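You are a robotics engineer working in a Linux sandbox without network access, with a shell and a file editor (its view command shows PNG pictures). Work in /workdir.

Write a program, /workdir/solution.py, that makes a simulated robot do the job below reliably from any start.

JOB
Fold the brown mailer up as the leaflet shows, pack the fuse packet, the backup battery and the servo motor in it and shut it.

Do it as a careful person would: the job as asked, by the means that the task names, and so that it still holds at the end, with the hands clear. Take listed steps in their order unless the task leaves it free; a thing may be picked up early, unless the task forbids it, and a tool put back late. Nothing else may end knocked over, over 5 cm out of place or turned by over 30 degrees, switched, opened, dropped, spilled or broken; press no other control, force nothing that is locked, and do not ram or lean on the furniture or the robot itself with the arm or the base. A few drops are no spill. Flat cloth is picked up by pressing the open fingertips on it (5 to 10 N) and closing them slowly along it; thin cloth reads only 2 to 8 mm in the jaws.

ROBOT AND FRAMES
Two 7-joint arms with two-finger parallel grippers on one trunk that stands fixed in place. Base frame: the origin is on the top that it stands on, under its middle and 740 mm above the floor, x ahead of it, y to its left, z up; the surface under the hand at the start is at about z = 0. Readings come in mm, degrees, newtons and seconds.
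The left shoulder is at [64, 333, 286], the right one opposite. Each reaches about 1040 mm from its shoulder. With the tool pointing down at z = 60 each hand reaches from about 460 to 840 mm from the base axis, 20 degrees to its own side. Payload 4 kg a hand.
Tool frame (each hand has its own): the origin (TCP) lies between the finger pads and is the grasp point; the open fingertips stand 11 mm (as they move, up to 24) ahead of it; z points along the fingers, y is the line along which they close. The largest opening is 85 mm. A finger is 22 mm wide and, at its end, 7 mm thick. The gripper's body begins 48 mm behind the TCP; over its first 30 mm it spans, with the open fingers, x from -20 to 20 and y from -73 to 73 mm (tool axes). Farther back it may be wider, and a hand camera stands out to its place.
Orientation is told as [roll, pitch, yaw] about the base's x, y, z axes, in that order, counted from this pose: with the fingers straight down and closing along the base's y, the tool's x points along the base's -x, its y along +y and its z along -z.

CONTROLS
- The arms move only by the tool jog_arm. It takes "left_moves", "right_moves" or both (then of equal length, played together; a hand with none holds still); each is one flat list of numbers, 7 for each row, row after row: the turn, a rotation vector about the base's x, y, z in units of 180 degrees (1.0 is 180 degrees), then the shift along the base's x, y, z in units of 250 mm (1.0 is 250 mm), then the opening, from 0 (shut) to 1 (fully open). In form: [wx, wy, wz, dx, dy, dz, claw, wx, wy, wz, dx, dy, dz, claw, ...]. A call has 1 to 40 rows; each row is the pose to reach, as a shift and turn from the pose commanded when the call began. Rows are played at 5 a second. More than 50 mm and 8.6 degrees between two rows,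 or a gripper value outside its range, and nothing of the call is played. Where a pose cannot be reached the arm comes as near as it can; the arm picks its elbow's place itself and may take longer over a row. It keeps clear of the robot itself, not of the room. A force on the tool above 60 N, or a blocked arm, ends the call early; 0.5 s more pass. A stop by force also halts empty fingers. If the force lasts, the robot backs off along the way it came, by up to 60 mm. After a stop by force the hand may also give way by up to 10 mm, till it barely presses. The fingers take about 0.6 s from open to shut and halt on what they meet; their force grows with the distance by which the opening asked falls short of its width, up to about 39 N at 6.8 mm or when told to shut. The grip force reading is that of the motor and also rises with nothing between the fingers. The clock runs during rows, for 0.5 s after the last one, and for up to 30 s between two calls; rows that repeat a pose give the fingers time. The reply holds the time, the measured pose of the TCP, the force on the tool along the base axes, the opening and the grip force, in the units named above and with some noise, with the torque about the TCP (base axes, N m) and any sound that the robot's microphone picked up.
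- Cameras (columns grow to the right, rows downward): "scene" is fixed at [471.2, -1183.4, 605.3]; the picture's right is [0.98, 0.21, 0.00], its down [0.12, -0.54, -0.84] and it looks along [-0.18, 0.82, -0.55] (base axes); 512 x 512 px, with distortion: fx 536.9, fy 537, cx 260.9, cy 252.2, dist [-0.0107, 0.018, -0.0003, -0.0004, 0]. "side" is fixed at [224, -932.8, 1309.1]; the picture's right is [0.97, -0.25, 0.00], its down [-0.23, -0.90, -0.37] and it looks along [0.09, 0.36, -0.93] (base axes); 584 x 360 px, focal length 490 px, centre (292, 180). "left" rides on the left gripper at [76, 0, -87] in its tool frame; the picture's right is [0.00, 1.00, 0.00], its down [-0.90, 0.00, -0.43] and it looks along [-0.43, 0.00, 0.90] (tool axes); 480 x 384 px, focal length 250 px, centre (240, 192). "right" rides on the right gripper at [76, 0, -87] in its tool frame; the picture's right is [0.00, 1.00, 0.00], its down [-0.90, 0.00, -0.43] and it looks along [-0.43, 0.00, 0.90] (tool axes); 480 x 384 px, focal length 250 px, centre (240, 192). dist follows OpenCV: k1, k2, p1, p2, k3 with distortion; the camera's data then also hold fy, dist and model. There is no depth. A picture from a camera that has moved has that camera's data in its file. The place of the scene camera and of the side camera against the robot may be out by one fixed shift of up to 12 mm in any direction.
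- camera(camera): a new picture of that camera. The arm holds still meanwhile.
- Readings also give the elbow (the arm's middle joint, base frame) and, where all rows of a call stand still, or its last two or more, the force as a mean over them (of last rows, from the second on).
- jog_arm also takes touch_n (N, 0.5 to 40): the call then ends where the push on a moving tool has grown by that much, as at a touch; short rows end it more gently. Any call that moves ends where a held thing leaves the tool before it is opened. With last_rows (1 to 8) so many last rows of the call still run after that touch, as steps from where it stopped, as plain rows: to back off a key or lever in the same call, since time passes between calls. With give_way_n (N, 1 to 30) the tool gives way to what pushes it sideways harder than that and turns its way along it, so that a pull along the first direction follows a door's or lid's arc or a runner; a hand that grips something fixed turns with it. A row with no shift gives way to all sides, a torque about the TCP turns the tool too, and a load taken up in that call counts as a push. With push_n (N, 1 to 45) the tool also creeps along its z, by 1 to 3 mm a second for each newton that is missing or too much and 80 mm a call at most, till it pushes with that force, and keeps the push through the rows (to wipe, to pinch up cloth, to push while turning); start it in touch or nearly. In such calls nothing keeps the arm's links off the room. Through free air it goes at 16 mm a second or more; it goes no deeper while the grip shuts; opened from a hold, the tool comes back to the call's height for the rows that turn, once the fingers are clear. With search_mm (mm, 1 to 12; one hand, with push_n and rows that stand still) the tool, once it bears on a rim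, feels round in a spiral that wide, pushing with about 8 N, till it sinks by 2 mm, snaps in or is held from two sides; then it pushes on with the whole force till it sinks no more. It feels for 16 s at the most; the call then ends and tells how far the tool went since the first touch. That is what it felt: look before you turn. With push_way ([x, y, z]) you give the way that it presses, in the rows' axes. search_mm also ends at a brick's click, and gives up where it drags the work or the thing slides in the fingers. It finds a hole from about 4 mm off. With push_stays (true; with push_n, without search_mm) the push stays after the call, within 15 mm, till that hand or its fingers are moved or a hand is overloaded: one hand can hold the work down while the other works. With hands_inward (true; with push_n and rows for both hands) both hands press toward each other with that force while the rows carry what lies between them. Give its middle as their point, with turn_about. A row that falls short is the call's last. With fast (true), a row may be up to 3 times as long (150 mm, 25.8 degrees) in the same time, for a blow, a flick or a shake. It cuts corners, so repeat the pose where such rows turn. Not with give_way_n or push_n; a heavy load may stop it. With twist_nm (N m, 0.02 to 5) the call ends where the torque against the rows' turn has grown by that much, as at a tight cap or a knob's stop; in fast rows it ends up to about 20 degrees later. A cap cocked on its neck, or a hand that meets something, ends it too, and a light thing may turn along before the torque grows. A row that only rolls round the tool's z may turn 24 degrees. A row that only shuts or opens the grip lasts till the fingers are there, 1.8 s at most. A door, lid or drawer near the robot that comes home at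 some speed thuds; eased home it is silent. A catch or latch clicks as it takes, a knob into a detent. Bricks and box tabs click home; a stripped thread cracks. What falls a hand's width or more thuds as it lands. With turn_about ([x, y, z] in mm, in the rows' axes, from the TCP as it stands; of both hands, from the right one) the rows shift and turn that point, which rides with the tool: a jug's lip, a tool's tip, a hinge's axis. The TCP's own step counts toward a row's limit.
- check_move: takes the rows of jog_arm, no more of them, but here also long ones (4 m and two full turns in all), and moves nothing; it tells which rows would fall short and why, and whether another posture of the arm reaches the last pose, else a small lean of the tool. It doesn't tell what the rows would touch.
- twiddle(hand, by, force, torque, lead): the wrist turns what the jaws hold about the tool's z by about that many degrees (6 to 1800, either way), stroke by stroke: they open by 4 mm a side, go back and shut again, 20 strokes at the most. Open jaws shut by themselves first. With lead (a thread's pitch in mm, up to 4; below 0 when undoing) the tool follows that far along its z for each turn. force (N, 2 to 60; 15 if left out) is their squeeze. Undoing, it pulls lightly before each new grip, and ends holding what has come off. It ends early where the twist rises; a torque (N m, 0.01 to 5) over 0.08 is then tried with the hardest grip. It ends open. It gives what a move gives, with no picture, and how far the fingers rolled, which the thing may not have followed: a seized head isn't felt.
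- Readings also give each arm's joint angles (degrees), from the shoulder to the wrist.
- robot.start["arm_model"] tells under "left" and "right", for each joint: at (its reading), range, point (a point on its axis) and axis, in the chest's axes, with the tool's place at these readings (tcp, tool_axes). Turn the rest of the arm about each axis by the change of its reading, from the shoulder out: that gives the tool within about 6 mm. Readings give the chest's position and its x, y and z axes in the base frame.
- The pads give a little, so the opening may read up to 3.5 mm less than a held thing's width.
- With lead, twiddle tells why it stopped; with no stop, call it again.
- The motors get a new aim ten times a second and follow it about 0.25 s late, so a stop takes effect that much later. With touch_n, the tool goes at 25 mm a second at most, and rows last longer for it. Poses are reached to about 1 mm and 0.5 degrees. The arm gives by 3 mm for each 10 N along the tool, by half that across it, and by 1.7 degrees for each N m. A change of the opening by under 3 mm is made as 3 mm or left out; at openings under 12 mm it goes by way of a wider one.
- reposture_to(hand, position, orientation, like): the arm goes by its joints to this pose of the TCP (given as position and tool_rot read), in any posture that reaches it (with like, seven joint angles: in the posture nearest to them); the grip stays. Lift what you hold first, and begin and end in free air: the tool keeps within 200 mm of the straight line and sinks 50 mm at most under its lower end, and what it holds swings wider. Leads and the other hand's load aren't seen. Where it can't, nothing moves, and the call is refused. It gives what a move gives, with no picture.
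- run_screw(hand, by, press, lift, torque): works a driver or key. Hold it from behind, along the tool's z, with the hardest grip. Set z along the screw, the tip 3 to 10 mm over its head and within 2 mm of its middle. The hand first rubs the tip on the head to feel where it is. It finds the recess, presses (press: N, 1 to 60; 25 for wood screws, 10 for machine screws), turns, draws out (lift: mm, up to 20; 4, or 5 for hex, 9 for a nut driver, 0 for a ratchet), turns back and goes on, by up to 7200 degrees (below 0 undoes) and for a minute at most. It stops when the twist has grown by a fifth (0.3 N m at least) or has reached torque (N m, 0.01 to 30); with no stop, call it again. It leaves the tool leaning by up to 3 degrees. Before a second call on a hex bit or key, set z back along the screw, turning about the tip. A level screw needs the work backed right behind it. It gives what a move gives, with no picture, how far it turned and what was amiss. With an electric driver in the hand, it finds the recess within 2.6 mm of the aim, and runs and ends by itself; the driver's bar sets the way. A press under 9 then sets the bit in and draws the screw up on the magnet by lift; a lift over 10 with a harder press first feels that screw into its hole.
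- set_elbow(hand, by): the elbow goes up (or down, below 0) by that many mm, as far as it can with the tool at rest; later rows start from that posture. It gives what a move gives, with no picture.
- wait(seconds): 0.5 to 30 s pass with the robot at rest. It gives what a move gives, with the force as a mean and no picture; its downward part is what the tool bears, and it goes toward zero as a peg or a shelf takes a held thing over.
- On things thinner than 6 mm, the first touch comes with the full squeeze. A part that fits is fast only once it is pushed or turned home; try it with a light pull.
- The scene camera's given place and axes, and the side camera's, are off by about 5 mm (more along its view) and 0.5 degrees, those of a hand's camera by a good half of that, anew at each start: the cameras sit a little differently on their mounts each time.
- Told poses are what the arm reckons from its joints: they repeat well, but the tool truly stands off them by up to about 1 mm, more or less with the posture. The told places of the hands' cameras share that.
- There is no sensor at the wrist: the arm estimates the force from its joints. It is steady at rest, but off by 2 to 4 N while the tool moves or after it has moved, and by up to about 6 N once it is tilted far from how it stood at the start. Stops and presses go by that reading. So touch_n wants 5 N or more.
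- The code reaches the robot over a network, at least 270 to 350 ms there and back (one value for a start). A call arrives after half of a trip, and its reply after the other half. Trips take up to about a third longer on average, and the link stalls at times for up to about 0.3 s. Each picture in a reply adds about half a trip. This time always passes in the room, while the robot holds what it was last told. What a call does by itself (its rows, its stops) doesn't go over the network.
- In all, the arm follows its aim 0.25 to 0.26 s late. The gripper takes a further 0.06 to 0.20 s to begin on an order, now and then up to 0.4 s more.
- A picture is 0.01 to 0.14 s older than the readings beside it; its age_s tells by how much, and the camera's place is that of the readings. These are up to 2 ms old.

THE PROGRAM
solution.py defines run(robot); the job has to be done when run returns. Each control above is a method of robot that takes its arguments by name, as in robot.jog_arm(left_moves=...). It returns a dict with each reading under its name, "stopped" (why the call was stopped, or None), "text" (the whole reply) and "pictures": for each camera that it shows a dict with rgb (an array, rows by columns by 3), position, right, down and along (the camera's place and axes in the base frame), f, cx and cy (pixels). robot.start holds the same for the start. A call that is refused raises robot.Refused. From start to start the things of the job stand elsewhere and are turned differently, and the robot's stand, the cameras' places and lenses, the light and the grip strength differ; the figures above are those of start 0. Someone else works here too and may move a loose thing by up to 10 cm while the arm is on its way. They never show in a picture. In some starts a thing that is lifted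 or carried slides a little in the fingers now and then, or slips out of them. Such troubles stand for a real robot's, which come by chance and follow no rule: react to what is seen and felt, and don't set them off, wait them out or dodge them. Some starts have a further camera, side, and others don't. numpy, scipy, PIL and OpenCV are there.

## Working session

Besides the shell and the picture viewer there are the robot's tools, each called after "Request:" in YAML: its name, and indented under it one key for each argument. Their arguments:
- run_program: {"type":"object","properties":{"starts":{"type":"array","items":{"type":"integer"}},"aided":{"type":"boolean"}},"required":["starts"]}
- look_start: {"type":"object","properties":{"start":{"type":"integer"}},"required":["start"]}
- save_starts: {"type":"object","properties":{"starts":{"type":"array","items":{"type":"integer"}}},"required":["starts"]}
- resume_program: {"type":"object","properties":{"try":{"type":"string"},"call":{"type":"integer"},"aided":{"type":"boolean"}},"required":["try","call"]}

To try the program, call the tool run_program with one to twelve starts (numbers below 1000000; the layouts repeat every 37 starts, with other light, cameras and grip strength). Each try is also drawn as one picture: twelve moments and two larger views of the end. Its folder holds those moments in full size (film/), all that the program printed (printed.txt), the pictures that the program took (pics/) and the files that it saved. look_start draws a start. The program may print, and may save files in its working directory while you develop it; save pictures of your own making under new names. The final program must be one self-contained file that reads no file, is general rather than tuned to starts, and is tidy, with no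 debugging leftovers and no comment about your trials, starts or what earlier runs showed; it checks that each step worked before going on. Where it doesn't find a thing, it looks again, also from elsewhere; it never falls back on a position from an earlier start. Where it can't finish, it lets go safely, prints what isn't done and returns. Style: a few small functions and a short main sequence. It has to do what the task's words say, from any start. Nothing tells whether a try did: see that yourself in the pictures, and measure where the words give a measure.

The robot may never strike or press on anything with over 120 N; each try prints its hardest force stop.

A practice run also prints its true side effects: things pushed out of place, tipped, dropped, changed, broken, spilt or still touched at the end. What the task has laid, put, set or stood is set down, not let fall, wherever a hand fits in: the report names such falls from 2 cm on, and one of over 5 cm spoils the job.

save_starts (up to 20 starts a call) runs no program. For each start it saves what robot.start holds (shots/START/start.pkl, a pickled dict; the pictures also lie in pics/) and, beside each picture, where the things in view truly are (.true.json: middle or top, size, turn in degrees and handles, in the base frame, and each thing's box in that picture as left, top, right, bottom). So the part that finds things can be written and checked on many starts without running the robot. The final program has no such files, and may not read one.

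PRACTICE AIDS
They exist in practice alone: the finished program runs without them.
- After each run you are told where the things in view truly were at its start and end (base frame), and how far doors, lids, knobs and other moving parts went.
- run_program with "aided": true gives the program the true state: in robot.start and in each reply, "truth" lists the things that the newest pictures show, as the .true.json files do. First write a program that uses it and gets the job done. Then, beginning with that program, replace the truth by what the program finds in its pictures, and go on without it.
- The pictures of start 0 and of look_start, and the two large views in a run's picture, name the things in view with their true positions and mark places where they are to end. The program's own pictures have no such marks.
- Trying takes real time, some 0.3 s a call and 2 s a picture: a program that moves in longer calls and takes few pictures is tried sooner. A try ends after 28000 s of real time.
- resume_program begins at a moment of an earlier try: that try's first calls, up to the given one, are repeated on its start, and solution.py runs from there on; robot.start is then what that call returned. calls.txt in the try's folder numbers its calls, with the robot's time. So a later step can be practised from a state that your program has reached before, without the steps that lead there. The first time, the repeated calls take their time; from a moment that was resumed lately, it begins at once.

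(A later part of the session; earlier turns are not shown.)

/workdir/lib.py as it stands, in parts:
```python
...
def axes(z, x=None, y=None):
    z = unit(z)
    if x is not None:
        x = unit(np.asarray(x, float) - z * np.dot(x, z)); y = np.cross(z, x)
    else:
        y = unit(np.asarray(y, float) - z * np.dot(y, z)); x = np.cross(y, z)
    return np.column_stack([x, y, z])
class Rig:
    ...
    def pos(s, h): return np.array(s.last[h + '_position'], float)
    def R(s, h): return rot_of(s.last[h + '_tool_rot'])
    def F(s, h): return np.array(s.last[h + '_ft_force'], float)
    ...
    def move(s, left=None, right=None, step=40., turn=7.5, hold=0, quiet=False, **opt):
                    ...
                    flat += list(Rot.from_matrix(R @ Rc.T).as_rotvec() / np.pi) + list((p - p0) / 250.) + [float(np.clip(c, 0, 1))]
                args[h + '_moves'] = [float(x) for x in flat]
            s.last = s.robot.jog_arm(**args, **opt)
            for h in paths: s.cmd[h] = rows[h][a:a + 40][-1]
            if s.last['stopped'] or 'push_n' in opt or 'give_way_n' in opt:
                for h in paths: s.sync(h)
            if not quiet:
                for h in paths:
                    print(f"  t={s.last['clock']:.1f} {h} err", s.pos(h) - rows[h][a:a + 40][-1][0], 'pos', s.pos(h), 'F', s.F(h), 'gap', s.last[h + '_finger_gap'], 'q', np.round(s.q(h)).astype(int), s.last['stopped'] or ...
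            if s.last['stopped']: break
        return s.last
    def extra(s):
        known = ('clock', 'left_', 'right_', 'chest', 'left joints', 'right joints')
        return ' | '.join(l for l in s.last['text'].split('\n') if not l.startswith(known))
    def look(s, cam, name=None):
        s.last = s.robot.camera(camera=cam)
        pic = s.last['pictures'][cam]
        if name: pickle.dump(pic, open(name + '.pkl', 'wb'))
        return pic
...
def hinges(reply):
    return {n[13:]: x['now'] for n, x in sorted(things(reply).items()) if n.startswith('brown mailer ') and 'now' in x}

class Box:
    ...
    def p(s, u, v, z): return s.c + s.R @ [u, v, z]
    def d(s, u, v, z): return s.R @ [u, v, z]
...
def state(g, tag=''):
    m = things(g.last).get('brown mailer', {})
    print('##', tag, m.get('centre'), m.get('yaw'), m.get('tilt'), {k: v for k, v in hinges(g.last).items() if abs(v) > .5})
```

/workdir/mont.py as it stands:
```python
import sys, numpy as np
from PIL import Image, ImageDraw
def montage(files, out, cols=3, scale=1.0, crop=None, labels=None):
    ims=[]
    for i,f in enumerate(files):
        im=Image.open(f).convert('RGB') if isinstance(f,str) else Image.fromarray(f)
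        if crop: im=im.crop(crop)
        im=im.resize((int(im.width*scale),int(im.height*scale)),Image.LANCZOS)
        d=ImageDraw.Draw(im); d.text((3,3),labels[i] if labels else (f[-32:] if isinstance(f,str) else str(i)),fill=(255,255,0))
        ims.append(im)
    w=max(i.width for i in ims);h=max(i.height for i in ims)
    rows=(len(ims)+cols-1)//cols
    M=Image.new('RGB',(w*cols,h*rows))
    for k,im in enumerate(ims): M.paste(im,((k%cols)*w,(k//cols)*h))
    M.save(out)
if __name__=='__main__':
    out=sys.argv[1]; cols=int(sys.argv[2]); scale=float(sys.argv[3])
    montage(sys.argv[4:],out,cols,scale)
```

Request:
run_program:
  starts: [0]
  aided: true

```text
start 0: the program ran to its end; ended at 15 s after 9 calls; force stops 0; side effects: spares mailer is still touched; picture: runs/004_start0/film.png
truly, at the start (base frame, mm): brown mailer middle [321.0, -348.0, 2.0], turned 25.0 degrees; fuse packet middle [529.0, -576.0, 9.0], turned 109.0 degrees; brown mailer inside top [319.0, -344.0, 3.0], turned 25.0 degrees; backup battery middle [571.0, -485.0, 9.0], turned -31.0 degrees; servo motor middle [368.0, -654.0, 9.0], turned 173.0 degrees; brown mailer right lid wing middle [346.0, -141.0, 2.0], turned to 0.0 degrees (shut 90.0, open 0.0); leaflet middle [593.0, -135.0, 133.0], turned -45.0 degrees; brown mailer right back ear middle [393.0, -217.0, 2.0], turned to 0.0 degrees (shut 90.0, open 0.0); brown mailer tuck flap middle [211.0, -112.0, 2.0], turned to -0.0 degrees (shut 90.0, open 0.0); brown mailer lid middle [246.0, -188.0, 2.0], turned to -0.0 degrees (shut 90.0, open 0.0); brown mailer front wall middle [359.0, -428.0, 2.0], turned to 0.0 degrees (shut 90.0, open 0.0); brown mailer left front ear middle [249.0, -478.0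, 2.0], turned to -0.0 degrees (shut 90.0, open 0.0); pink cloth middle [146.0, -24.0, 17.0], its own corners [[87.0, -79.0, 1.0], [165.0, -61.0, 1.0], [229.0, 74.0, 1.0], [116.0, 59.0, 6.0]], 26% lying open; brown mailer back wall middle [283.0, -267.0, 2.0], turned to -0.0 degrees (shut 90.0, open 0.0); brown mailer right front ear middle [467.0, -376.0, 2.0], turned to -0.0 degrees (shut 90.0, open 0.0); brown mailer right wall top middle [470.0, -278.0, 2.0], turned to 0.0 degrees (shut 90.0, open 0.0)
truly, at the end (base frame, mm): brown mailer middle [321.0, -350.0, 2.0], turned 25.0 degrees; fuse packet middle [529.0, -576.0, 9.0], turned 109.0 degrees; brown mailer inside top [320.0, -346.0, 3.0], turned 25.0 degrees; backup battery middle [571.0, -485.0, 9.0], turned -31.0 degrees; servo motor middle [368.0, -654.0, 9.0], turned 173.0 degrees; brown mailer front wall middle [359.0, -430.0, 2.0], turned to 0.0 degrees (shut 90.0, open 0.0); brown mailer back wall middle [284.0, -269.0, 2.0], turned to 0.0 degrees (shut 90.0, open 0.0); brown mailer right front ear middle [468.0, -378.0, 2.0], turned to 0.0 degrees (shut 90.0, open 0.0); brown mailer right back ear middle [393.0, -219.0, 2.0], turned to 0.0 degrees (shut 90.0, open 0.0); brown mailer right outer wall middle [439.0, -295.0, 2.0], turned to 0.0 degrees (shut 90.0, open 0.0); brown mailer lid middle [247.0, -190.0, 2.0], turned to -0.0 degrees (shut 90.0, open 0.0); brown mailer left back ear middle [175.0, -321.0, 2.0], turned to 0.0 degrees (shut 90.0, open 0.0); brown mailer right wall top middle [471.0, -280.0, 2.0], turned to -0.0 degrees (shut 90.0, open 0.0); brown mailer left front ear middle [249.0, -480.0, 2.0], turned to -0.0 degrees (shut 90.0, open 0.0); brown mailer left outer wall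 middle [204.0, -405.0, 2.0], turned to 0.0 degrees (shut 90.0, open 0.0); brown mailer right lid wing middle [346.0, -143.0, 2.0], turned to 0.0 degrees (shut 90.0, open 0.0)
truly, parts that move: brown mailer right lid wing turns from 90 (shut) to 0 (open) degrees: 0 at the start, 0 to 0 on the way, 0 at the end; brown mailer right back ear turns from 90 (shut) to 0 (open) degrees: 0 at the start, 0 to 0 on the way, 0 at the end; brown mailer tuck flap turns from 90 (shut) to 0 (open) degrees: -0 at the start, -0 to -0 on the way, -0 at the end; brown mailer lid turns from 90 (shut) to 0 (open) degrees: -0 at the start, -0 to -0 on the way, -0 at the end; brown mailer front wall turns from 90 (shut) to 0 (open) degrees: 0 at the start, 0 to 0 on the way, 0 at the end; brown mailer left front ear turns from 90 (shut) to 0 (open) degrees: -0 at the start, -0 to -0 on the way, -0 at the end; brown mailer back wall turns from 90 (shut) to 0 (open) degrees: -0 at the start, -0 to -0 on the way, 0 at the end; brown mailer right front ear turns from 90 (shut) to 0 (open) degrees: -0 at the start, -0 to -0 on the way, 0 at the end
  t=4.1 left err [ 0.2  0.4 -0.5] pos [ 321.4 -299.2   44.2] F [ 2.  -0.7  0.1] gap 0.0 q [ 67  50   0  95  33   0 147]  
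  t=4.1 right err [ 0.3  0.3 -0.4] pos [ 404.1 -454.2   38.6] F [ 0.3 -0.2 -2.1] gap 0.0 q [ -11   34   12  122  -16   26 -120]  
  t=6.3 left err [ 0.1 -0.1  9.4] pos [ 321.3 -299.7   29.1] F [0.9 0.1 1.3] gap 0.0 q [ 68  52   2  95  33  -2 146] stopped in row 6 (left hand): the force on the tool changed by as much as was asked; the commanded pose now lies on the row's line, as far along as the tool got stopped in row 6 (left hand): the force on the tool changed by as much as was asked; the commanded pose now lies on the row's line, as far along as the tool got
  t=8.6 left err [ 0.9 -1.1 -0.7] pos [ 322.2 -300.8   28.4] F [-1.4  8.6 20.9] gap 0.0 q [ 69  52   3  95  33  -3 146]  
  t=11.1 right err [ 0.6  0.2 10. ] pos [ 404.4 -454.3   24. ] F [-0.8 -0.5 -1.4] gap 0.0 q [ -12   36   11  122  -17   23 -118] stopped in row 8 (right hand): the force on the tool changed by as much as was asked; the commanded pose now lies on the row's line, as far along as the tool got stopped in row 8 (right hand): the force on the tool changed by as much as was asked; the commanded pose now lies on the row's line, as far along as the tool got
clock: 12.6
left_position: [322.2, -301.0, 28.4]
left_tool_rot: [0.0, -35.6, -67.2]
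left_ft_force: [-1.3, 8.2, 20.8]
left_mean force: [-1.26, 8.29, 20.82]
left_still pressing with: 20
left_wrist_torque: [0.03, 0.28, -0.23]
left_finger_gap: 0.0
left_gripper_force: 29.0
left_joint angles: [69.1, 52.1, 2.8, 95.0, 32.6, -3.2, 146.0]
left_elbow: [184.0, 22.1, 544.1]
right_position: [404.4, -454.3, 24.0]
right_tool_rot: [-0.1, 0.1, 24.9]
right_ft_force: [-0.9, -0.4, -1.5]
right_mean force: [-0.85, -0.36, -1.52]
right_wrist_torque: [-0.12, -0.24, 0.11]
right_finger_gap: 0.0
right_gripper_force: 28.3
right_joint angles: [-11.7, 36.4, 11.3, 122.2, -17.1, 22.9, -118.4]
right_elbow: [303.9, -385.9, 623.8]
chest position: [-0.1, 0.1, 285.6]
chest axes: [[1.0, 0.0, 0.0002], [0.0, 1.0, -0.0002], [-0.0002, 0.0002, 1.0]]
##  [321.0, -350.0, 2.0] 25.0 0 {}
```

```bash
cd /workdir; P=runs/004_start0/pics; ls $P; python3 mont.py v/a.png 2 1.5 $(ls $P/*.png | grep -v 000_ | head -3) runs/004_start0/film/11*
```

```text
000_left.json
000_left.png
000_right.json
000_right.png
000_scene.json
000_scene.png
000_side.json
000_side.png
008_scene.json
008_scene.png
009_left.json
009_left.png
010_right.json
010_right.png
011_scene.json
011_scene.png
```

View /workdir/v/a.png

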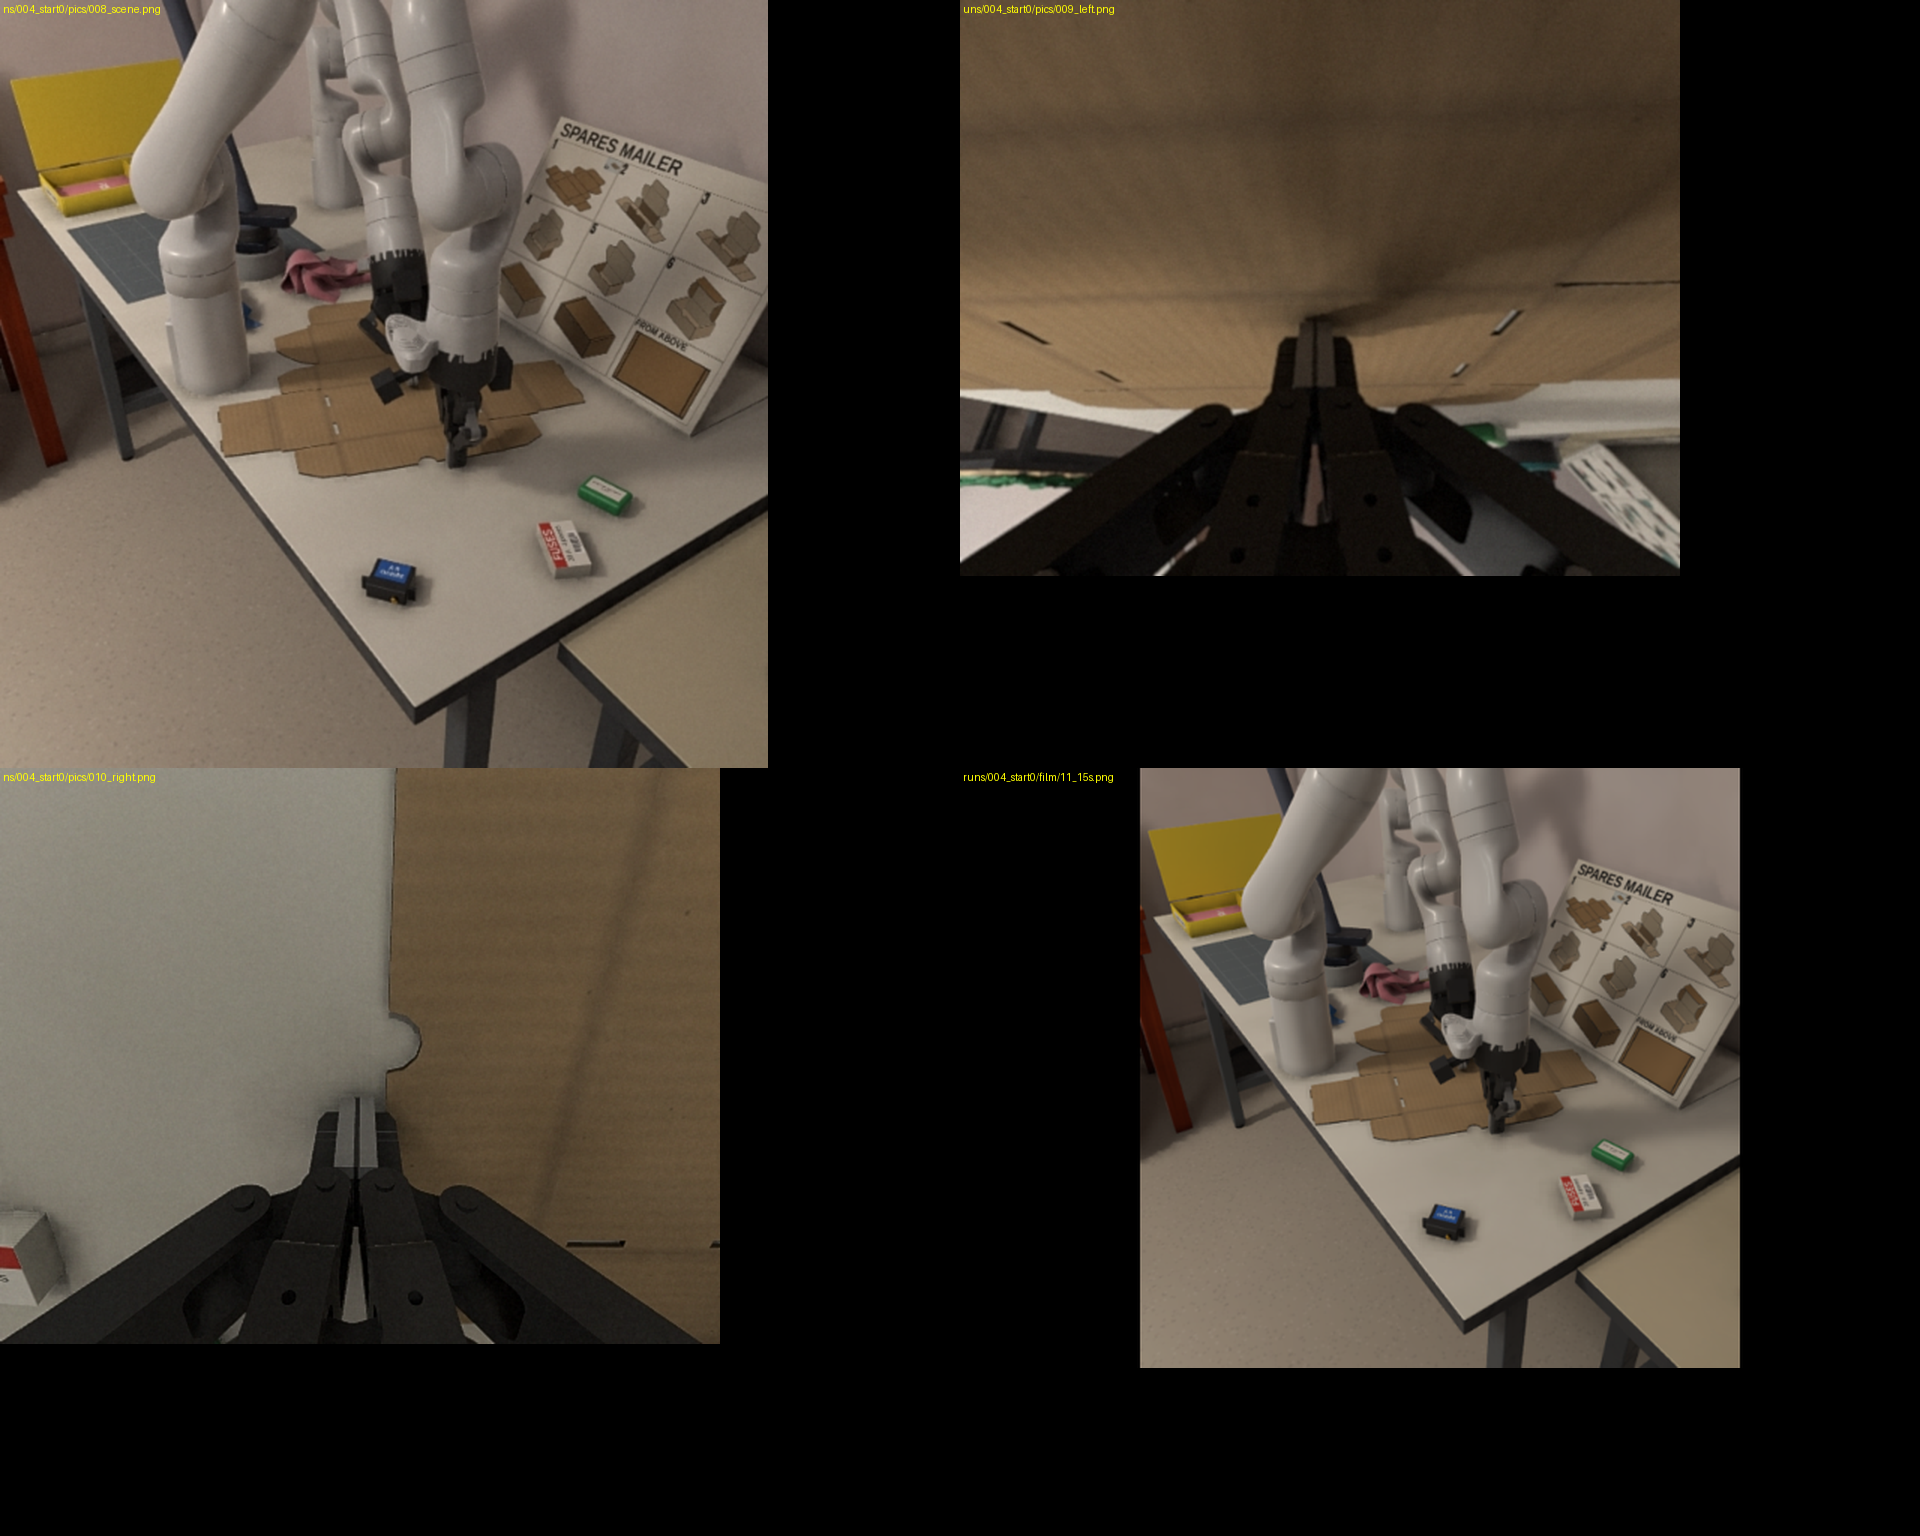

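```bash
cd /workdir; python3 - <<'EOF'
s=open('lib.py').read()
s=s.replace("s.last['stopped'] or '', s.extra())","s.extra()[:110])")
open('lib.py','w').write(s)
EOF
cat > e3.py <<'EOF'
def run(robot):
    g = Rig(robot); B = Box((321, -350), 25); Z = np.array([0, 0, 1.])
    g.cmd['right'] = g.cmd['right'][:2] + (0,)
    def tcp(v, z): return B.p(30, v - 7, z + 24)
    g.move(right=[(tcp(-123, .7),)]); state(g)
    def arc(a, r=60.5, lap=0):
        a = np.radians(a)
        return tcp(-57.5 - r * np.cos(a) - 1.5 * np.sin(a), max(.7, r * np.sin(a) - lap))
    g.move(right=[(arc(0),)], step=1); state(g)
    for a0, a1 in ((0, 10), (10, 20), (20, 40)):
        g.move(right=[(arc(a, lap=a * .1),) for a in np.arange(a0 + 2, a1 + 1, 2)]); state(g, a1)
    g.look('scene'); state(g)
    g.move(right=[(arc(a, lap=a * .1),) for a in np.arange(45, 91, 5)]); state(g, 90)
    g.move(right=[(tcp(-125, 52),)], step=8); state(g, 'rel')
    g.last = robot.wait(seconds=3); state(g, 'rel3')
    g.last = robot.wait(seconds=10); state(g, 'rel13')
    g.look('scene'); state(g)
EOF
cat lib.py e3.py > solution.py
```

```text
(no output)
```

Request:
resume_program:
  try: "runs/004_start0"
  call: 5
  aided: true

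```text
start 0: the program ran to its end; ended at 44 s after 11 calls; force stops 0; side effects: spares mailer is still touched; picture: runs/005_start0/film.png
truly, at the start (base frame, mm): brown mailer middle [321.0, -348.0, 2.0], turned 25.0 degrees; fuse packet middle [529.0, -576.0, 9.0], turned 109.0 degrees; brown mailer inside top [319.0, -344.0, 3.0], turned 25.0 degrees; backup battery middle [571.0, -485.0, 9.0], turned -31.0 degrees; servo motor middle [368.0, -654.0, 9.0], turned 173.0 degrees; brown mailer right lid wing middle [346.0, -141.0, 2.0], turned to 0.0 degrees (shut 90.0, open 0.0); leaflet middle [593.0, -135.0, 133.0], turned -45.0 degrees; brown mailer right back ear middle [393.0, -217.0, 2.0], turned to 0.0 degrees (shut 90.0, open 0.0); brown mailer tuck flap middle [211.0, -112.0, 2.0], turned to -0.0 degrees (shut 90.0, open 0.0); brown mailer lid middle [246.0, -188.0, 2.0], turned to -0.0 degrees (shut 90.0, open 0.0); brown mailer front wall middle [359.0, -428.0, 2.0], turned to 0.0 degrees (shut 90.0, open 0.0); brown mailer left front ear middle [249.0, -478.0, 2.0], turned to -0.0 degrees (shut 90.0, open 0.0); pink cloth middle [146.0, -24.0, 17.0], its own corners [[87.0, -79.0, 1.0], [165.0, -61.0, 1.0], [229.0, 74.0, 1.0], [116.0, 59.0, 6.0]], 26% lying open; brown mailer back wall middle [283.0, -267.0, 2.0], turned to -0.0 degrees (shut 90.0, open 0.0); brown mailer right front ear middle [467.0, -376.0, 2.0], turned to -0.0 degrees (shut 90.0, open 0.0); brown mailer right wall top middle [470.0, -278.0, 2.0], turned to 0.0 degrees (shut 90.0, open 0.0)
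truly, at the end (base frame, mm): brown mailer middle [322.0, -351.0, 2.0], turned 25.0 degrees; fuse packet middle [529.0, -576.0, 9.0], turned 109.0 degrees; brown mailer inside top [320.0, -347.0, 3.0], turned 25.0 degrees; backup battery middle [571.0, -485.0, 9.0], turned -31.0 degrees; servo motor middle [368.0, -654.0, 9.0], turned 173.0 degrees; brown mailer back wall middle [284.0, -270.0, 2.0], turned to 0.0 degrees (shut 90.0, open 0.0); brown mailer front wall middle [359.0, -431.0, 2.0], turned to 0.7 degrees (shut 90.0, open 0.0); brown mailer right back ear middle [394.0, -220.0, 2.0], turned to 0.0 degrees (shut 90.0, open 0.0); brown mailer right outer wall middle [439.0, -296.0, 2.0], turned to 0.0 degrees (shut 90.0, open 0.0); brown mailer right front ear middle [468.0, -379.0, 2.0], turned to 0.0 degrees (shut 90.0, open 0.0); brown mailer lid middle [247.0, -191.0, 2.0], turned to -0.0 degrees (shut 90.0, open 0.0); brown mailer left back ear middle [175.0, -322.0, 2.0], turned to 0.0 degrees (shut 90.0, open 0.0); brown mailer right wall top middle [471.0, -281.0, 2.0], turned to -0.0 degrees (shut 90.0, open 0.0); brown mailer left outer wall middle [204.0, -405.0, 2.0], turned to 0.0 degrees (shut 90.0, open 0.0); brown mailer right lid wing middle [347.0, -144.0, 2.0], turned to 0.0 degrees (shut 90.0, open 0.0); brown mailer left front ear middle [249.0, -481.0, 2.0], turned to -0.0 degrees (shut 90.0, open 0.0)
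truly, parts that move: brown mailer right lid wing turns from 90 (shut) to 0 (open) degrees: 0 at the start, 0 to 0 on the way, 0 at the end; brown mailer right back ear turns from 90 (shut) to 0 (open) degrees: 0 at the start, 0 to 0 on the way, 0 at the end; brown mailer tuck flap turns from 90 (shut) to 0 (open) degrees: -0 at the start, -0 to -0 on the way, -0 at the end; brown mailer lid turns from 90 (shut) to 0 (open) degrees: -0 at the start, -0 to -0 on the way, -0 at the end; brown mailer front wall turns from 90 (shut) to 0 (open) degrees: 0 at the start, 0 to 0.8 on the way, 0.7 at the end; brown mailer left front ear turns from 90 (shut) to 0 (open) degrees: -0 at the start, -0 to -0 on the way, -0 at the end; brown mailer back wall turns from 90 (shut) to 0 (open) degrees: -0 at the start, -0 to -0 on the way, 0 at the end; brown mailer right front ear turns from 90 (shut) to 0 (open) degrees: -0 at the start, -0 to -0 on the way, 0 at the end
  t=13.7 right err [-0.1  0.4 -0.8] pos [ 403.  -454.7   23.9] F [-1.1 -1.5 -2.1] gap 0.0 q [ -12   36   11  122  -17   23 -118] 
##  [321.0, -350.0, 2.0] 25.0 0 {}
  t=15.8 right err [ 0.1 -0.6 -0.2] pos [ 401.1 -451.2   24.5] F [ 0.1 -2.7 -2.4] gap 0.0 q [ -11   36   11  123  -17   22 -119] 
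##  [321.0, -350.0, 2.0] 25.0 0 {}
  t=17.6 right err [-0.2  0.6 -0.2] pos [ 400.5 -449.4   33.3] F [ 0.3 -0.3 -2.2] gap 0.0 q [ -11   35   12  123  -17   24 -119] 
## 10 [321.0, -350.0, 2.0] 25.0 0 {'front wall': 0.8}
  t=19.6 right err [-0.4  0.4 -0.2] pos [ 399.3 -447.4   42.5] F [ 0.5  0.  -2.2] gap 0.0 q [ -10   33   13  123  -16   25 -120] 
## 20 [321.0, -350.0, 2.0] 25.0 0 {'front wall': 0.7}
  t=22.5 right err [-0.1  0.4 -0.6] pos [ 395.3 -438.3   58.3] F [-0.2  0.  -1.9] gap 0.0 q [  -7   31   14  124  -16   28 -121] 
## 40 [321.0, -350.0, 2.0] 25.0 0 {'front wall': 0.7}
##  [321.0, -350.0, 2.0] 25.0 0 {'front wall': 0.7}
  t=25.9 right err [-0.2  0.   0. ] pos [ 375.9 -397.1   75.5] F [ 1.8  1.  -1.3] gap 0.0 q [   1   26   16  128  -15   28 -127] 
## 90 [321.0, -350.0, 2.0] 25.0 0 {'front wall': 0.7}
  t=28.6 right err [ 0.1  0.2 -0.6] pos [ 404.1 -456.8   75.4] F [-0.5  0.  -1.4] gap 0.0 q [  -8   29   17  120  -15   32 -120] 
## rel [321.0, -350.0, 2.0] 25.0 0 {'front wall': 0.7}
## rel3 [321.0, -350.0, 2.0] 25.0 0 {'front wall': 0.7}
## rel13 [322.0, -351.0, 2.0] 25.0 0 {'front wall': 0.7}
##  [322.0, -351.0, 2.0] 25.0 0 {'front wall': 0.7}
```

```bash
cd /workdir; cat > e3.py <<'EOF'
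def run(robot):
    g = Rig(robot); B = Box((321, -350), 25); Z = np.array([0, 0, 1.])
    g.cmd['right'] = g.cmd['right'][:2] + (0,)
    def tcp(v, z): return B.p(30, v - 7, z + 24)
    def loc(): 
        p = B.R.T @ (g.pos('right') - B.c); return p + [0, 7, -24], B.R.T @ g.F('right')
    g.move(right=[(tcp(-123, .9),)], quiet=True)
    for v in (-120, -119, -118, -117, -116):
        g.move(right=[(tcp(v, .9),)], quiet=True, hold=2); print(v, loc())
    state(g)
    for z in (2, 3, 5, 8, 12, 16, 20):
        v = -116 + 62 - np.sqrt(62**2 - z*z)
        g.move(right=[(tcp(v, z),)], quiet=True, step=1, hold=1); print(v, z, loc()); state(g)
    g.look('scene'); state(g)
EOF
cat lib.py e3.py > solution.py
```

```text
(no output)
```

Request:
resume_program:
  try: "runs/004_start0"
  call: 5
  aided: true

```text
start 0: the program ran to its end; ended at 35 s after 14 calls; force stops 0; side effects: spares mailer is still touched; picture: runs/006_start0/film.png
truly, at the start (base frame, mm): brown mailer middle [321.0, -348.0, 2.0], turned 25.0 degrees; fuse packet middle [529.0, -576.0, 9.0], turned 109.0 degrees; brown mailer inside top [319.0, -344.0, 3.0], turned 25.0 degrees; backup battery middle [571.0, -485.0, 9.0], turned -31.0 degrees; servo motor middle [368.0, -654.0, 9.0], turned 173.0 degrees; brown mailer right lid wing middle [346.0, -141.0, 2.0], turned to 0.0 degrees (shut 90.0, open 0.0); leaflet middle [593.0, -135.0, 133.0], turned -45.0 degrees; brown mailer right back ear middle [393.0, -217.0, 2.0], turned to 0.0 degrees (shut 90.0, open 0.0); brown mailer tuck flap middle [211.0, -112.0, 2.0], turned to -0.0 degrees (shut 90.0, open 0.0); brown mailer lid middle [246.0, -188.0, 2.0], turned to -0.0 degrees (shut 90.0, open 0.0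); brown mailer front wall middle [359.0, -428.0, 2.0], turned to 0.0 degrees (shut 90.0, open 0.0); brown mailer left front ear middle [249.0, -478.0, 2.0], turned to -0.0 degrees (shut 90.0, open 0.0); pink cloth middle [146.0, -24.0, 17.0], its own corners [[87.0, -79.0, 1.0], [165.0, -61.0, 1.0], [229.0, 74.0, 1.0], [116.0, 59.0, 6.0]], 26% lying open; brown mailer back wall middle [283.0, -267.0, 2.0], turned to -0.0 degrees (shut 90.0, open 0.0); brown mailer right front ear middle [467.0, -376.0, 2.0], turned to -0.0 degrees (shut 90.0, open 0.0); brown mailer right wall top middle [470.0, -278.0, 2.0], turned to 0.0 degrees (shut 90.0, open 0.0)
truly, at the end (base frame, mm): brown mailer middle [321.0, -350.0, 2.0], turned 25.0 degrees; fuse packet middle [529.0, -576.0, 9.0], turned 109.0 degrees; brown mailer inside top [320.0, -347.0, 3.0], turned 25.0 degrees; backup battery middle [571.0, -485.0, 9.0], turned -31.0 degrees; servo motor middle [368.0, -654.0, 9.0], turned 173.0 degrees; brown mailer back wall middle [284.0, -269.0, 2.0], turned to 0.0 degrees (shut 90.0, open 0.0); brown mailer front wall middle [359.0, -431.0, 2.0], turned to -0.0 degrees (shut 90.0, open 0.0); brown mailer right front ear middle [468.0, -379.0, 2.0], turned to 0.0 degrees (shut 90.0, open 0.0); brown mailer right back ear middle [394.0, -220.0, 2.0], turned to 0.0 degrees (shut 90.0, open 0.0); brown mailer right outer wall middle [439.0, -295.0, 2.0], turned to 0.0 degrees (shut 90.0, open 0.0); brown mailer lid middle [247.0, -190.0, 2.0], turned to -0.0 degrees (shut 90.0, open 0.0); brown mailer left back ear middle [175.0, -322.0, 2.0], turned to 0.0 degrees (shut 90.0, open 0.0); brown mailer right wall top middle [471.0, -280.0, 2.0], turned to -0.0 degrees (shut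 90.0, open 0.0); brown mailer left front ear middle [249.0, -481.0, 2.0], turned to -0.0 degrees (shut 90.0, open 0.0); brown mailer left outer wall middle [204.0, -405.0, 2.0], turned to 0.0 degrees (shut 90.0, open 0.0); brown mailer right lid wing middle [347.0, -143.0, 2.0], turned to 0.0 degrees (shut 90.0, open 0.0)
truly, parts that move: brown mailer right lid wing turns from 90 (shut) to 0 (open) degrees: 0 at the start, 0 to 0 on the way, 0 at the end; brown mailer right back ear turns from 90 (shut) to 0 (open) degrees: 0 at the start, 0 to 0 on the way, 0 at the end; brown mailer tuck flap turns from 90 (shut) to 0 (open) degrees: -0 at the start, -0 to -0 on the way, -0 at the end; brown mailer lid turns from 90 (shut) to 0 (open) degrees: -0 at the start, -0 to -0 on the way, -0 at the end; brown mailer front wall turns from 90 (shut) to 0 (open) degrees: 0 at the start, 0 to 0 on the way, -0 at the end; brown mailer left front ear turns from 90 (shut) to 0 (open) degrees: -0 at the start, -0 to -0 on the way, -0 at the end; brown mailer back wall turns from 90 (shut) to 0 (open) degrees: -0 at the start, -0 to -0 on the way, 0 at the end; brown mailer right front ear turns from 90 (shut) to 0 (open) degrees: -0 at the start, -0 to -0 on the way, 0 at the end
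-120 (array([  30.1, -119.9,    0.6]), array([ 0.2, -0.8, -1.1]))
-119 (array([  30.2, -118.9,    0.5]), array([ 0.6,  0.2, -0.3]))
-118 (array([  29.7, -118.4,    1.6]), array([ 0.7, -0.9,  0.6]))
-117 (array([  29.7, -118.1,    1.8]), array([ 0.2, -1.6,  2.1]))
-116 (array([  30.1, -117. ,    2.5]), array([ 0. , -2.8,  1.3]))
##  [321.0, -350.0, 2.0] 25.0 0 {}
-115.96773353931867 2 (array([  30.2, -116.6,    2.7]), array([ 0.6, -2.5,  0.5]))
##  [321.0, -350.0, 2.0] 25.0 0 {}
-115.92737682156414 3 (array([  29.6, -115.9,    2.8]), array([ 0.5,  0.5, -2. ]))
##  [321.0, -350.0, 2.0] 25.0 0 {}
-115.79805822192151 5 (array([  29.8, -116. ,    4.2]), array([ 0.3,  0.1, -2.1]))
##  [321.0, -350.0, 2.0] 25.0 0 {}
-115.48170459575759 8 (array([  30. , -115.1,    7.2]), array([ 1.1,  0.6, -1.2]))
##  [321.0, -350.0, 2.0] 25.0 0 {}
-114.8276253029822 12 (array([  29.6, -114.6,   11.6]), array([ 1.1, -0.5, -2.4]))
##  [321.0, -350.0, 2.0] 25.0 0 {}
-113.89991652748775 16 (array([  29.8, -113.7,   15.6]), array([ 0.5, -0.4, -2. ]))
##  [321.0, -350.0, 2.0] 25.0 0 {}
-112.68560300448485 20 (array([  29.8, -112.8,   20.1]), array([ 0.1, -0.8, -2.8]))
##  [321.0, -350.0, 2.0] 25.0 0 {}
##  [321.0, -350.0, 2.0] 25.0 0 {}
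```

```bash
cd /workdir; cat > e3.py <<'EOF'
def run(robot):
    g = Rig(robot); B = Box((321, -350), 25); Z = np.array([0, 0, 1.])
    g.cmd['right'] = g.cmd['right'][:2] + (0,)
    U, V = B.d(1, 0, 0), B.d(0, 1, 0)
    def trial(name, R, claw, off, u=35):
        print('==', name)
        off = np.array(off, float)
        def tcp(v, z): return B.p(u, v, z) - R @ off
        def loc(): return B.R.T @ (g.pos('right') + g.R('right') @ off - B.c), B.R.T @ g.F('right')
        g.move(right=[(g.cmd['right'][0] + Z * 50,), (tcp(-126, 40), R, claw), (tcp(-126, 8),)], quiet=True)
        g.move(right=[(tcp(-126, -6),)], quiet=True, touch_n=6, step=3); z0 = loc()[0][2]; print('touch', loc())
        for v in (-121, -119.5, -118.5, -117.5, -116.5):
            g.move(right=[(tcp(v, z0),)], quiet=True, hold=2); print(v, *loc())
        for z in (3, 8, 15):
            v = -116.5 + 62 - np.sqrt(62**2 - z*z)
            g.move(right=[(tcp(v, z0 + z),)], quiet=True, step=1, hold=1); print(round(v, 1), z, *loc(), hinges(g.last).get('front wall'))
        g.move(right=[(tcp(-130, z0 + 15),)], quiet=True); state(g)
        return hinges(g.last).get('front wall') > 2
    if trial('narrow', axes(-Z, x=-V), 0, [-11, 0, 24]): return
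    if trial('pad', axes(-Z, x=-U), .5, [0, -21.2, 21.5]): return
EOF
cat lib.py e3.py > solution.py
```

```text
(no output)
```

Request:
resume_program:
  try: "runs/004_start0"
  call: 5
  aided: true

```text
start 0: the program ran to its end; ended at 55 s after 22 calls; force stops 0; side effects: spares mailer is still touched; picture: runs/007_start0/film.png
truly, at the start (base frame, mm): brown mailer middle [321.0, -348.0, 2.0], turned 25.0 degrees; fuse packet middle [529.0, -576.0, 9.0], turned 109.0 degrees; brown mailer inside top [319.0, -344.0, 3.0], turned 25.0 degrees; backup battery middle [571.0, -485.0, 9.0], turned -31.0 degrees; servo motor middle [368.0, -654.0, 9.0], turned 173.0 degrees; brown mailer right lid wing middle [346.0, -141.0, 2.0], turned to 0.0 degrees (shut 90.0, open 0.0); leaflet middle [593.0, -135.0, 133.0], turned -45.0 degrees; brown mailer right back ear middle [393.0, -217.0, 2.0], turned to 0.0 degrees (shut 90.0, open 0.0); brown mailer tuck flap middle [211.0, -112.0, 2.0], turned to -0.0 degrees (shut 90.0, open 0.0); brown mailer lid middle [246.0, -188.0, 2.0], turned to -0.0 degrees (shut 90.0, open 0.0); brown mailer front wall middle [359.0, -428.0, 2.0], turned to 0.0 degrees (shut 90.0, open 0.0); brown mailer left front ear middle [249.0, -478.0, 2.0], turned to -0.0 degrees (shut 90.0, open 0.0); pink cloth middle [146.0, -24.0, 17.0], its own corners [[87.0, -79.0, 1.0], [165.0, -61.0, 1.0], [229.0, 74.0, 1.0], [116.0, 59.0, 6.0]], 26% lying open; brown mailer back wall middle [283.0, -267.0, 2.0], turned to -0.0 degrees (shut 90.0, open 0.0); brown mailer right front ear middle [467.0, -376.0, 2.0], turned to -0.0 degrees (shut 90.0, open 0.0); brown mailer right wall top middle [470.0, -278.0, 2.0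], turned to 0.0 degrees (shut 90.0, open 0.0)
truly, at the end (base frame, mm): brown mailer middle [322.0, -350.0, 2.0], turned 25.0 degrees; fuse packet middle [529.0, -576.0, 9.0], turned 109.0 degrees; brown mailer inside top [320.0, -347.0, 3.0], turned 25.0 degrees; backup battery middle [571.0, -485.0, 9.0], turned -31.0 degrees; servo motor middle [368.0, -654.0, 9.0], turned 173.0 degrees; brown mailer front wall middle [359.0, -431.0, 2.0], turned to -0.0 degrees (shut 90.0, open 0.0); brown mailer back wall middle [284.0, -270.0, 2.0], turned to 0.0 degrees (shut 90.0, open 0.0); brown mailer right front ear middle [468.0, -379.0, 2.0], turned to 0.0 degrees (shut 90.0, open 0.0); brown mailer right back ear middle [394.0, -220.0, 2.0], turned to 0.0 degrees (shut 90.0, open 0.0); brown mailer right outer wall middle [439.0, -295.0, 2.0], turned to 0.0 degrees (shut 90.0, open 0.0); brown mailer lid middle [247.0, -191.0, 2.0], turned to -0.0 degrees (shut 90.0, open 0.0); brown mailer left back ear middle [175.0, -322.0, 2.0], turned to 0.0 degrees (shut 90.0, open 0.0); brown mailer right wall top middle [471.0, -281.0, 2.0], turned to -0.0 degrees (shut 90.0, open 0.0); brown mailer left outer wall middle [204.0, -405.0, 2.0], turned to 0.0 degrees (shut 90.0, open 0.0); brown mailer left front ear middle [249.0, -481.0, 2.0], turned to 0.0 degrees (shut 90.0, open 0.0); brown mailer right lid wing middle [347.0, -143.0, 2.0], turned to 0.0 degrees (shut 90.0, open 0.0)
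truly, parts that move: brown mailer right lid wing turns from 90 (shut) to 0 (open) degrees: 0 at the start, 0 to 0 on the way, 0 at the end; brown mailer right back ear turns from 90 (shut) to 0 (open) degrees: 0 at the start, 0 to 0 on the way, 0 at the end; brown mailer tuck flap turns from 90 (shut) to 0 (open) degrees: -0 at the start, -0 to -0 on the way, -0 at the end; brown mailer lid turns from 90 (shut) to 0 (open) degrees: -0 at the start, -0 to -0 on the way, -0 at the end; brown mailer front wall turns from 90 (shut) to 0 (open) degrees: 0 at the start, 0 to 10.2 on the way, -0 at the end; brown mailer left front ear turns from 90 (shut) to 0 (open) degrees: -0 at the start, -0 to -0 on the way, 0 at the end; brown mailer back wall turns from 90 (shut) to 0 (open) degrees: -0 at the start, -0 to 1.1 on the way, 0 at the end; brown mailer right front ear turns from 90 (shut) to 0 (open) degrees: -0 at the start, -0 to -0 on the way, 0 at the end
== narrow
touch (array([  35. , -125.8,   -0. ]), array([ 0.4,  0.7, -1.1]))
-121 [  35.  -120.5    0.1] [-0.2 -0.5 -2.2]
-119.5 [  35.  -120.1    0.1] [ 0.4 -0.8 -1.6]
-118.5 [  35.1 -120.     0.1] [ 0.1 -2.1 -1.5]
-117.5 [  35.  -120.    -0.1] [ 1.2 -3.4 -1.5]
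-116.5 [  35.1 -120.     0.5] [ 0.3 -4.4 -1.6]
-116.4 3 [  35.  -119.8    2.5] [ 0.2 -5.3 -2.6] 2.4
-116.0 8 [  35.  -119.5    7.3] [-0.9 -8.5 -1.9] 6.9
-114.7 15 [  35.2 -118.7   14.5] [ 0.2 -7.4 -3.2] 10.2
##  [321.0, -350.0, 2.0] 25.0 0 {}
== pad
touch (array([  35.2, -126.8,    3.7]), array([ 1.1, -0.7,  0.2]))
-121 [  35.3 -120.3    4.4] [ 0.5 -0.  -0.8]
-119.5 [  34.9 -118.8    3.9] [ 2.7 -0.8 -1.4]
-118.5 [  35.2 -117.6    3.9] [ 2.1 -0.4 -2. ]
-117.5 [  35.6 -116.8    4. ] [ 1.3 -0.6 -2.3]
-116.5 [  34.8 -115.8    3.6] [ 1.7 -1.3  0.1]
-116.4 3 [  34.8 -115.7    6.3] [ 0.7 -0.6 -1.5] -0.0
-116.0 8 [  35.5 -114.8   11.6] [-0.1  0.6 -1.8] -0.0
-114.7 15 [  34.8 -113.8   18.6] [ 0.6 -0.2 -1.9] -0.0
##  [322.0, -350.0, 2.0] 25.0 0 {}
```

```bash
cd /workdir; cat > e3.py <<'EOF'
def run(robot):
    g = Rig(robot); B = Box((321, -350), 25); Z = np.array([0, 0, 1.])
    g.cmd['right'] = g.cmd['right'][:2] + (0,)
    U, V = B.d(1, 0, 0), B.d(0, 1, 0)
    R = axes(-Z, x=-V); off = np.array([-11, 0, 24.]); u = 35
    def tcp(v, z): return B.p(u, v, z) - R @ off
    def loc(): return B.R.T @ (g.pos('right') + g.R('right') @ off - B.c), B.R.T @ g.F('right'), hinges(g.last).get('front wall')
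    def arc(a, r=58., lap=0, out=1.5):
        a = np.radians(a)
        return tcp(-57.5 - r * np.cos(a) - out * np.sin(a), max(0, r * np.sin(a) - lap))
    g.move(right=[(g.cmd['right'][0] + Z * 50,), (tcp(-126, 40), R, 0), (tcp(-126, 8),), (tcp(-126, 0),)], quiet=True)
    g.move(right=[(tcp(-115.5, 0),)], quiet=True, step=3, hold=2); print(*loc())
    for a0 in range(0, 90, 10):
        g.move(right=[(arc(a, lap=a * .1),) for a in np.arange(a0 + 2.5, a0 + 11, 2.5)], quiet=True); print(a0 + 10, *loc())
    g.look('scene')
    def release():
        p = g.cmd['right'][0]
        g.move(right=[(tcp(-80, 50),), (tcp(-125, 35),)], quiet=True, step=8); print('released', *loc())
        g.last = robot.wait(seconds=5); print(' 5s', *loc())
    release()
    for top in (105, 120):
        g.move(right=[(tcp(-110, 25),), (tcp(-80, 40),), (tcp(-59, 48),)], quiet=True, step=10); print(*loc())
        g.move(right=[(arc(a, r=48),) for a in range(95, top + 1, 5)], quiet=True, hold=2); print(top, *loc())
        release()
    g.look('scene'); state(g)
EOF
cat lib.py e3.py > solution.py
```

```text
(no output)
```

Request:
resume_program:
  try: "runs/004_start0"
  call: 5
  aided: true

```text
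start 0: the program ran to its end; ended at 72 s after 23 calls; force stops 0; side effects: spares mailer is still touched; picture: runs/008_start0/film.png
truly, at the start (base frame, mm): brown mailer middle [321.0, -348.0, 2.0], turned 25.0 degrees; fuse packet middle [529.0, -576.0, 9.0], turned 109.0 degrees; brown mailer inside top [319.0, -344.0, 3.0], turned 25.0 degrees; backup battery middle [571.0, -485.0, 9.0], turned -31.0 degrees; servo motor middle [368.0, -654.0, 9.0], turned 173.0 degrees; brown mailer right lid wing middle [346.0, -141.0, 2.0], turned to 0.0 degrees (shut 90.0, open 0.0); leaflet middle [593.0, -135.0, 133.0], turned -45.0 degrees; brown mailer right back ear middle [393.0, -217.0, 2.0], turned to 0.0 degrees (shut 90.0, open 0.0); brown mailer tuck flap middle [211.0, -112.0, 2.0], turned to -0.0 degrees (shut 90.0, open 0.0); brown mailer lid middle [246.0, -188.0, 2.0], turned to -0.0 degrees (shut 90.0, open 0.0); brown mailer front wall middle [359.0, -428.0, 2.0], turned to 0.0 degrees (shut 90.0, open 0.0); brown mailer left front ear middle [249.0, -478.0, 2.0], turned to -0.0 degrees (shut 90.0, open 0.0); pink cloth middle [146.0, -24.0, 17.0], its own corners [[87.0, -79.0, 1.0], [165.0, -61.0, 1.0], [229.0, 74.0, 1.0], [116.0, 59.0, 6.0]], 26% lying open; brown mailer back wall middle [283.0, -267.0, 2.0], turned to -0.0 degrees (shut 90.0, open 0.0); brown mailer right front ear middle [467.0, -376.0, 2.0], turned to -0.0 degrees (shut 90.0, open 0.0); brown mailer right wall top middle [470.0, -278.0, 2.0], turned to 0.0 degrees (shut 90.0, open 0.0)
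truly, at the end (base frame, mm): brown mailer middle [322.0, -350.0, 2.0], turned 25.0 degrees; fuse packet middle [529.0, -576.0, 9.0], turned 109.0 degrees; brown mailer inside top [320.0, -347.0, 3.0], turned 25.0 degrees; backup battery middle [571.0, -485.0, 9.0], turned -31.0 degrees; servo motor middle [368.0, -654.0, 9.0], turned 173.0 degrees; brown mailer back wall middle [284.0, -270.0, 2.0], turned to 0.0 degrees (shut 90.0, open 0.0); brown mailer front wall middle [352.0, -416.0, 29.0], turned to 61.4 degrees (shut 90.0, open 0.0); brown mailer right front ear middle [461.0, -364.0, 28.0], turned to 0.0 degrees (shut 90.0, open 0.0); brown mailer right back ear middle [393.0, -220.0, 2.0], turned to 0.0 degrees (shut 90.0, open 0.0); brown mailer right outer wall middle [439.0, -295.0, 2.0], turned to 0.2 degrees (shut 90.0, open 0.0); brown mailer lid middle [246.0, -191.0, 2.0], turned to -0.0 degrees (shut 90.0, open 0.0); brown mailer left back ear middle [175.0, -322.0, 2.0], turned to 0.0 degrees (shut 90.0, open 0.0); brown mailer right wall top middle [471.0, -280.0, 2.0], turned to -0.0 degrees (shut 90.0, open 0.0); brown mailer left outer wall middle [204.0, -406.0, 2.0], turned to 0.1 degrees (shut 90.0, open 0.0); brown mailer right lid wing middle [346.0, -143.0, 2.0], turned to -0.0 degrees (shut 90.0, open 0.0); brown mailer left front ear middle [243.0, -467.0, 28.0], turned to -0.0 degrees (shut 90.0, open 0.0)
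truly, parts that move: brown mailer right lid wing turns from 90 (shut) to 0 (open) degrees: 0 at the start, 0 to 0 on the way, -0 at the end; brown mailer right back ear turns from 90 (shut) to 0 (open) degrees: 0 at the start, 0 to 0 on the way, 0 at the end; brown mailer tuck flap turns from 90 (shut) to 0 (open) degrees: -0 at the start, -0 to -0 on the way, -0 at the end; brown mailer lid turns from 90 (shut) to 0 (open) degrees: -0 at the start, -0 to -0 on the way, -0 at the end; brown mailer front wall turns from 90 (shut) to 0 (open) degrees: 0 at the start, 0 to 119 on the way, 61.4 at the end; brown mailer left front ear turns from 90 (shut) to 0 (open) degrees: -0 at the start, -0 to -0 on the way, -0 at the end; brown mailer back wall turns from 90 (shut) to 0 (open) degrees: -0 at the start, -0 to 1.1 on the way, 0 at the end; brown mailer right front ear turns from 90 (shut) to 0 (open) degrees: -0 at the start, -0 to -0 on the way, 0 at the end
[  34.9 -120.1   -0. ] [-1.3 -5.9 -2.4] -0.0
10 [  35.4 -119.4    8.3] [-0.5 -8.2 -3.7] 7.5
20 [  35.  -117.9   17.4] [ 0.8 -9.  -2.7] 13.0
30 [  35.3 -114.    26.9] [  0.6 -11.4  -3.6] 25.0
40 [  35.2 -109.8   34.3] [ -0.8 -10.5   0.6] 33.2
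50 [  35.2 -103.4   42.7] [ -1.7 -11.9   4.6] 42.5
60 [ 35.3 -96.5  49.5] [ -4.2 -12.5   7.4] 51.5
70 [ 35.3 -87.6  55.1] [ -5.4 -15.   15.7] 61.2
80 [ 35.3 -77.2  60.1] [ -4.5 -13.2  22.4] 71.5
90 [ 35.3 -64.4  62.7] [-6.8 -7.2 31.7] 83.8
released [  34.3 -124.8   34.1] [-1.  -0.4 -1.3] 40.0
 5s [  34.4 -124.6   34.3] [-0.9 -0.5 -1.2] 40.0
[ 34.8 -58.7  47. ] [ 0.7 -3.7 -4.3] 89.6
105 [ 34.7 -47.6  46.3] [-0.4 -3.4 -2.3] 103.4
released [  34.6 -125.    34.2] [ 0.9  0.  -2.3] 52.7
 5s [  34.7 -124.7   34.4] [ 0.9  0.2 -2.2] 52.7
[ 35.1 -59.   47.8] [ 0.7 -2.3 -2.1] 89.8
120 [ 35.  -36.2  42.6] [ 0.9 -4.6  0.3] 119.0
released [  35.2 -124.5   34.4] [ 1.1  0.6 -2.2] 61.4
 5s [  34.9 -124.5   34.9] [ 0.5  0.5 -1.9] 61.4
##  [322.0, -350.0, 2.0] 25.0 0 {'front wall': 61.4}
```

```bash
cd /workdir; tail -3 runs/008_start0/calls.txt; cat > e3.py <<'EOF'
def run(robot):
    g = Rig(robot); B = Box((322, -350), 25); Z = np.array([0, 0, 1.])
    g.cmd['right'] = g.cmd['right'][:2] + (0,)
    U, V = B.d(1, 0, 0), B.d(0, 1, 0)
    R = axes(-Z, x=-V); off = np.array([-11, 0, 24.]); u = -35
    def tcp(v, z): return B.p(u, v, z) - R @ off
    def loc(): return B.R.T @ (g.pos('right') + g.R('right') @ off - B.c), B.R.T @ g.F('right'), hinges(g.last).get('front wall')
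    def arc(a, r=48., out=1.5):
        a = np.radians(a)
        return tcp(-57.5 - r * np.cos(a) - out * np.sin(a), 1.5 + r * np.sin(a) - out * np.cos(a))
    def release(top):
        g.move(right=[(arc(a),) for a in range(top, 89, -10)] + [(tcp(-80, 45),), (tcp(-105, 35),)], quiet=True, step=8); print('released', *loc())
    g.move(right=[(tcp(-125, 35),)], quiet=True)
    for top, dwell in ((120, 15), (140, 0), (155, 0), (168, 0), (174, 0), (174, 10)):
        g.move(right=[(tcp(-105, 35),), (tcp(-80, 45),)] + [(arc(a),) for a in list(range(90, top, 10)) + [top]], quiet=True, hold=1, step=10); print(top, *loc())
        if dwell: g.last = robot.wait(seconds=dwell); print(' dwell', *loc())
        release(top)
    g.look('scene'); state(g)
EOF
cat lib.py e3.py > solution.py
```

```text
26 65.3 s jog_arm
27 71.3 s wait
28 71.7 s camera
```

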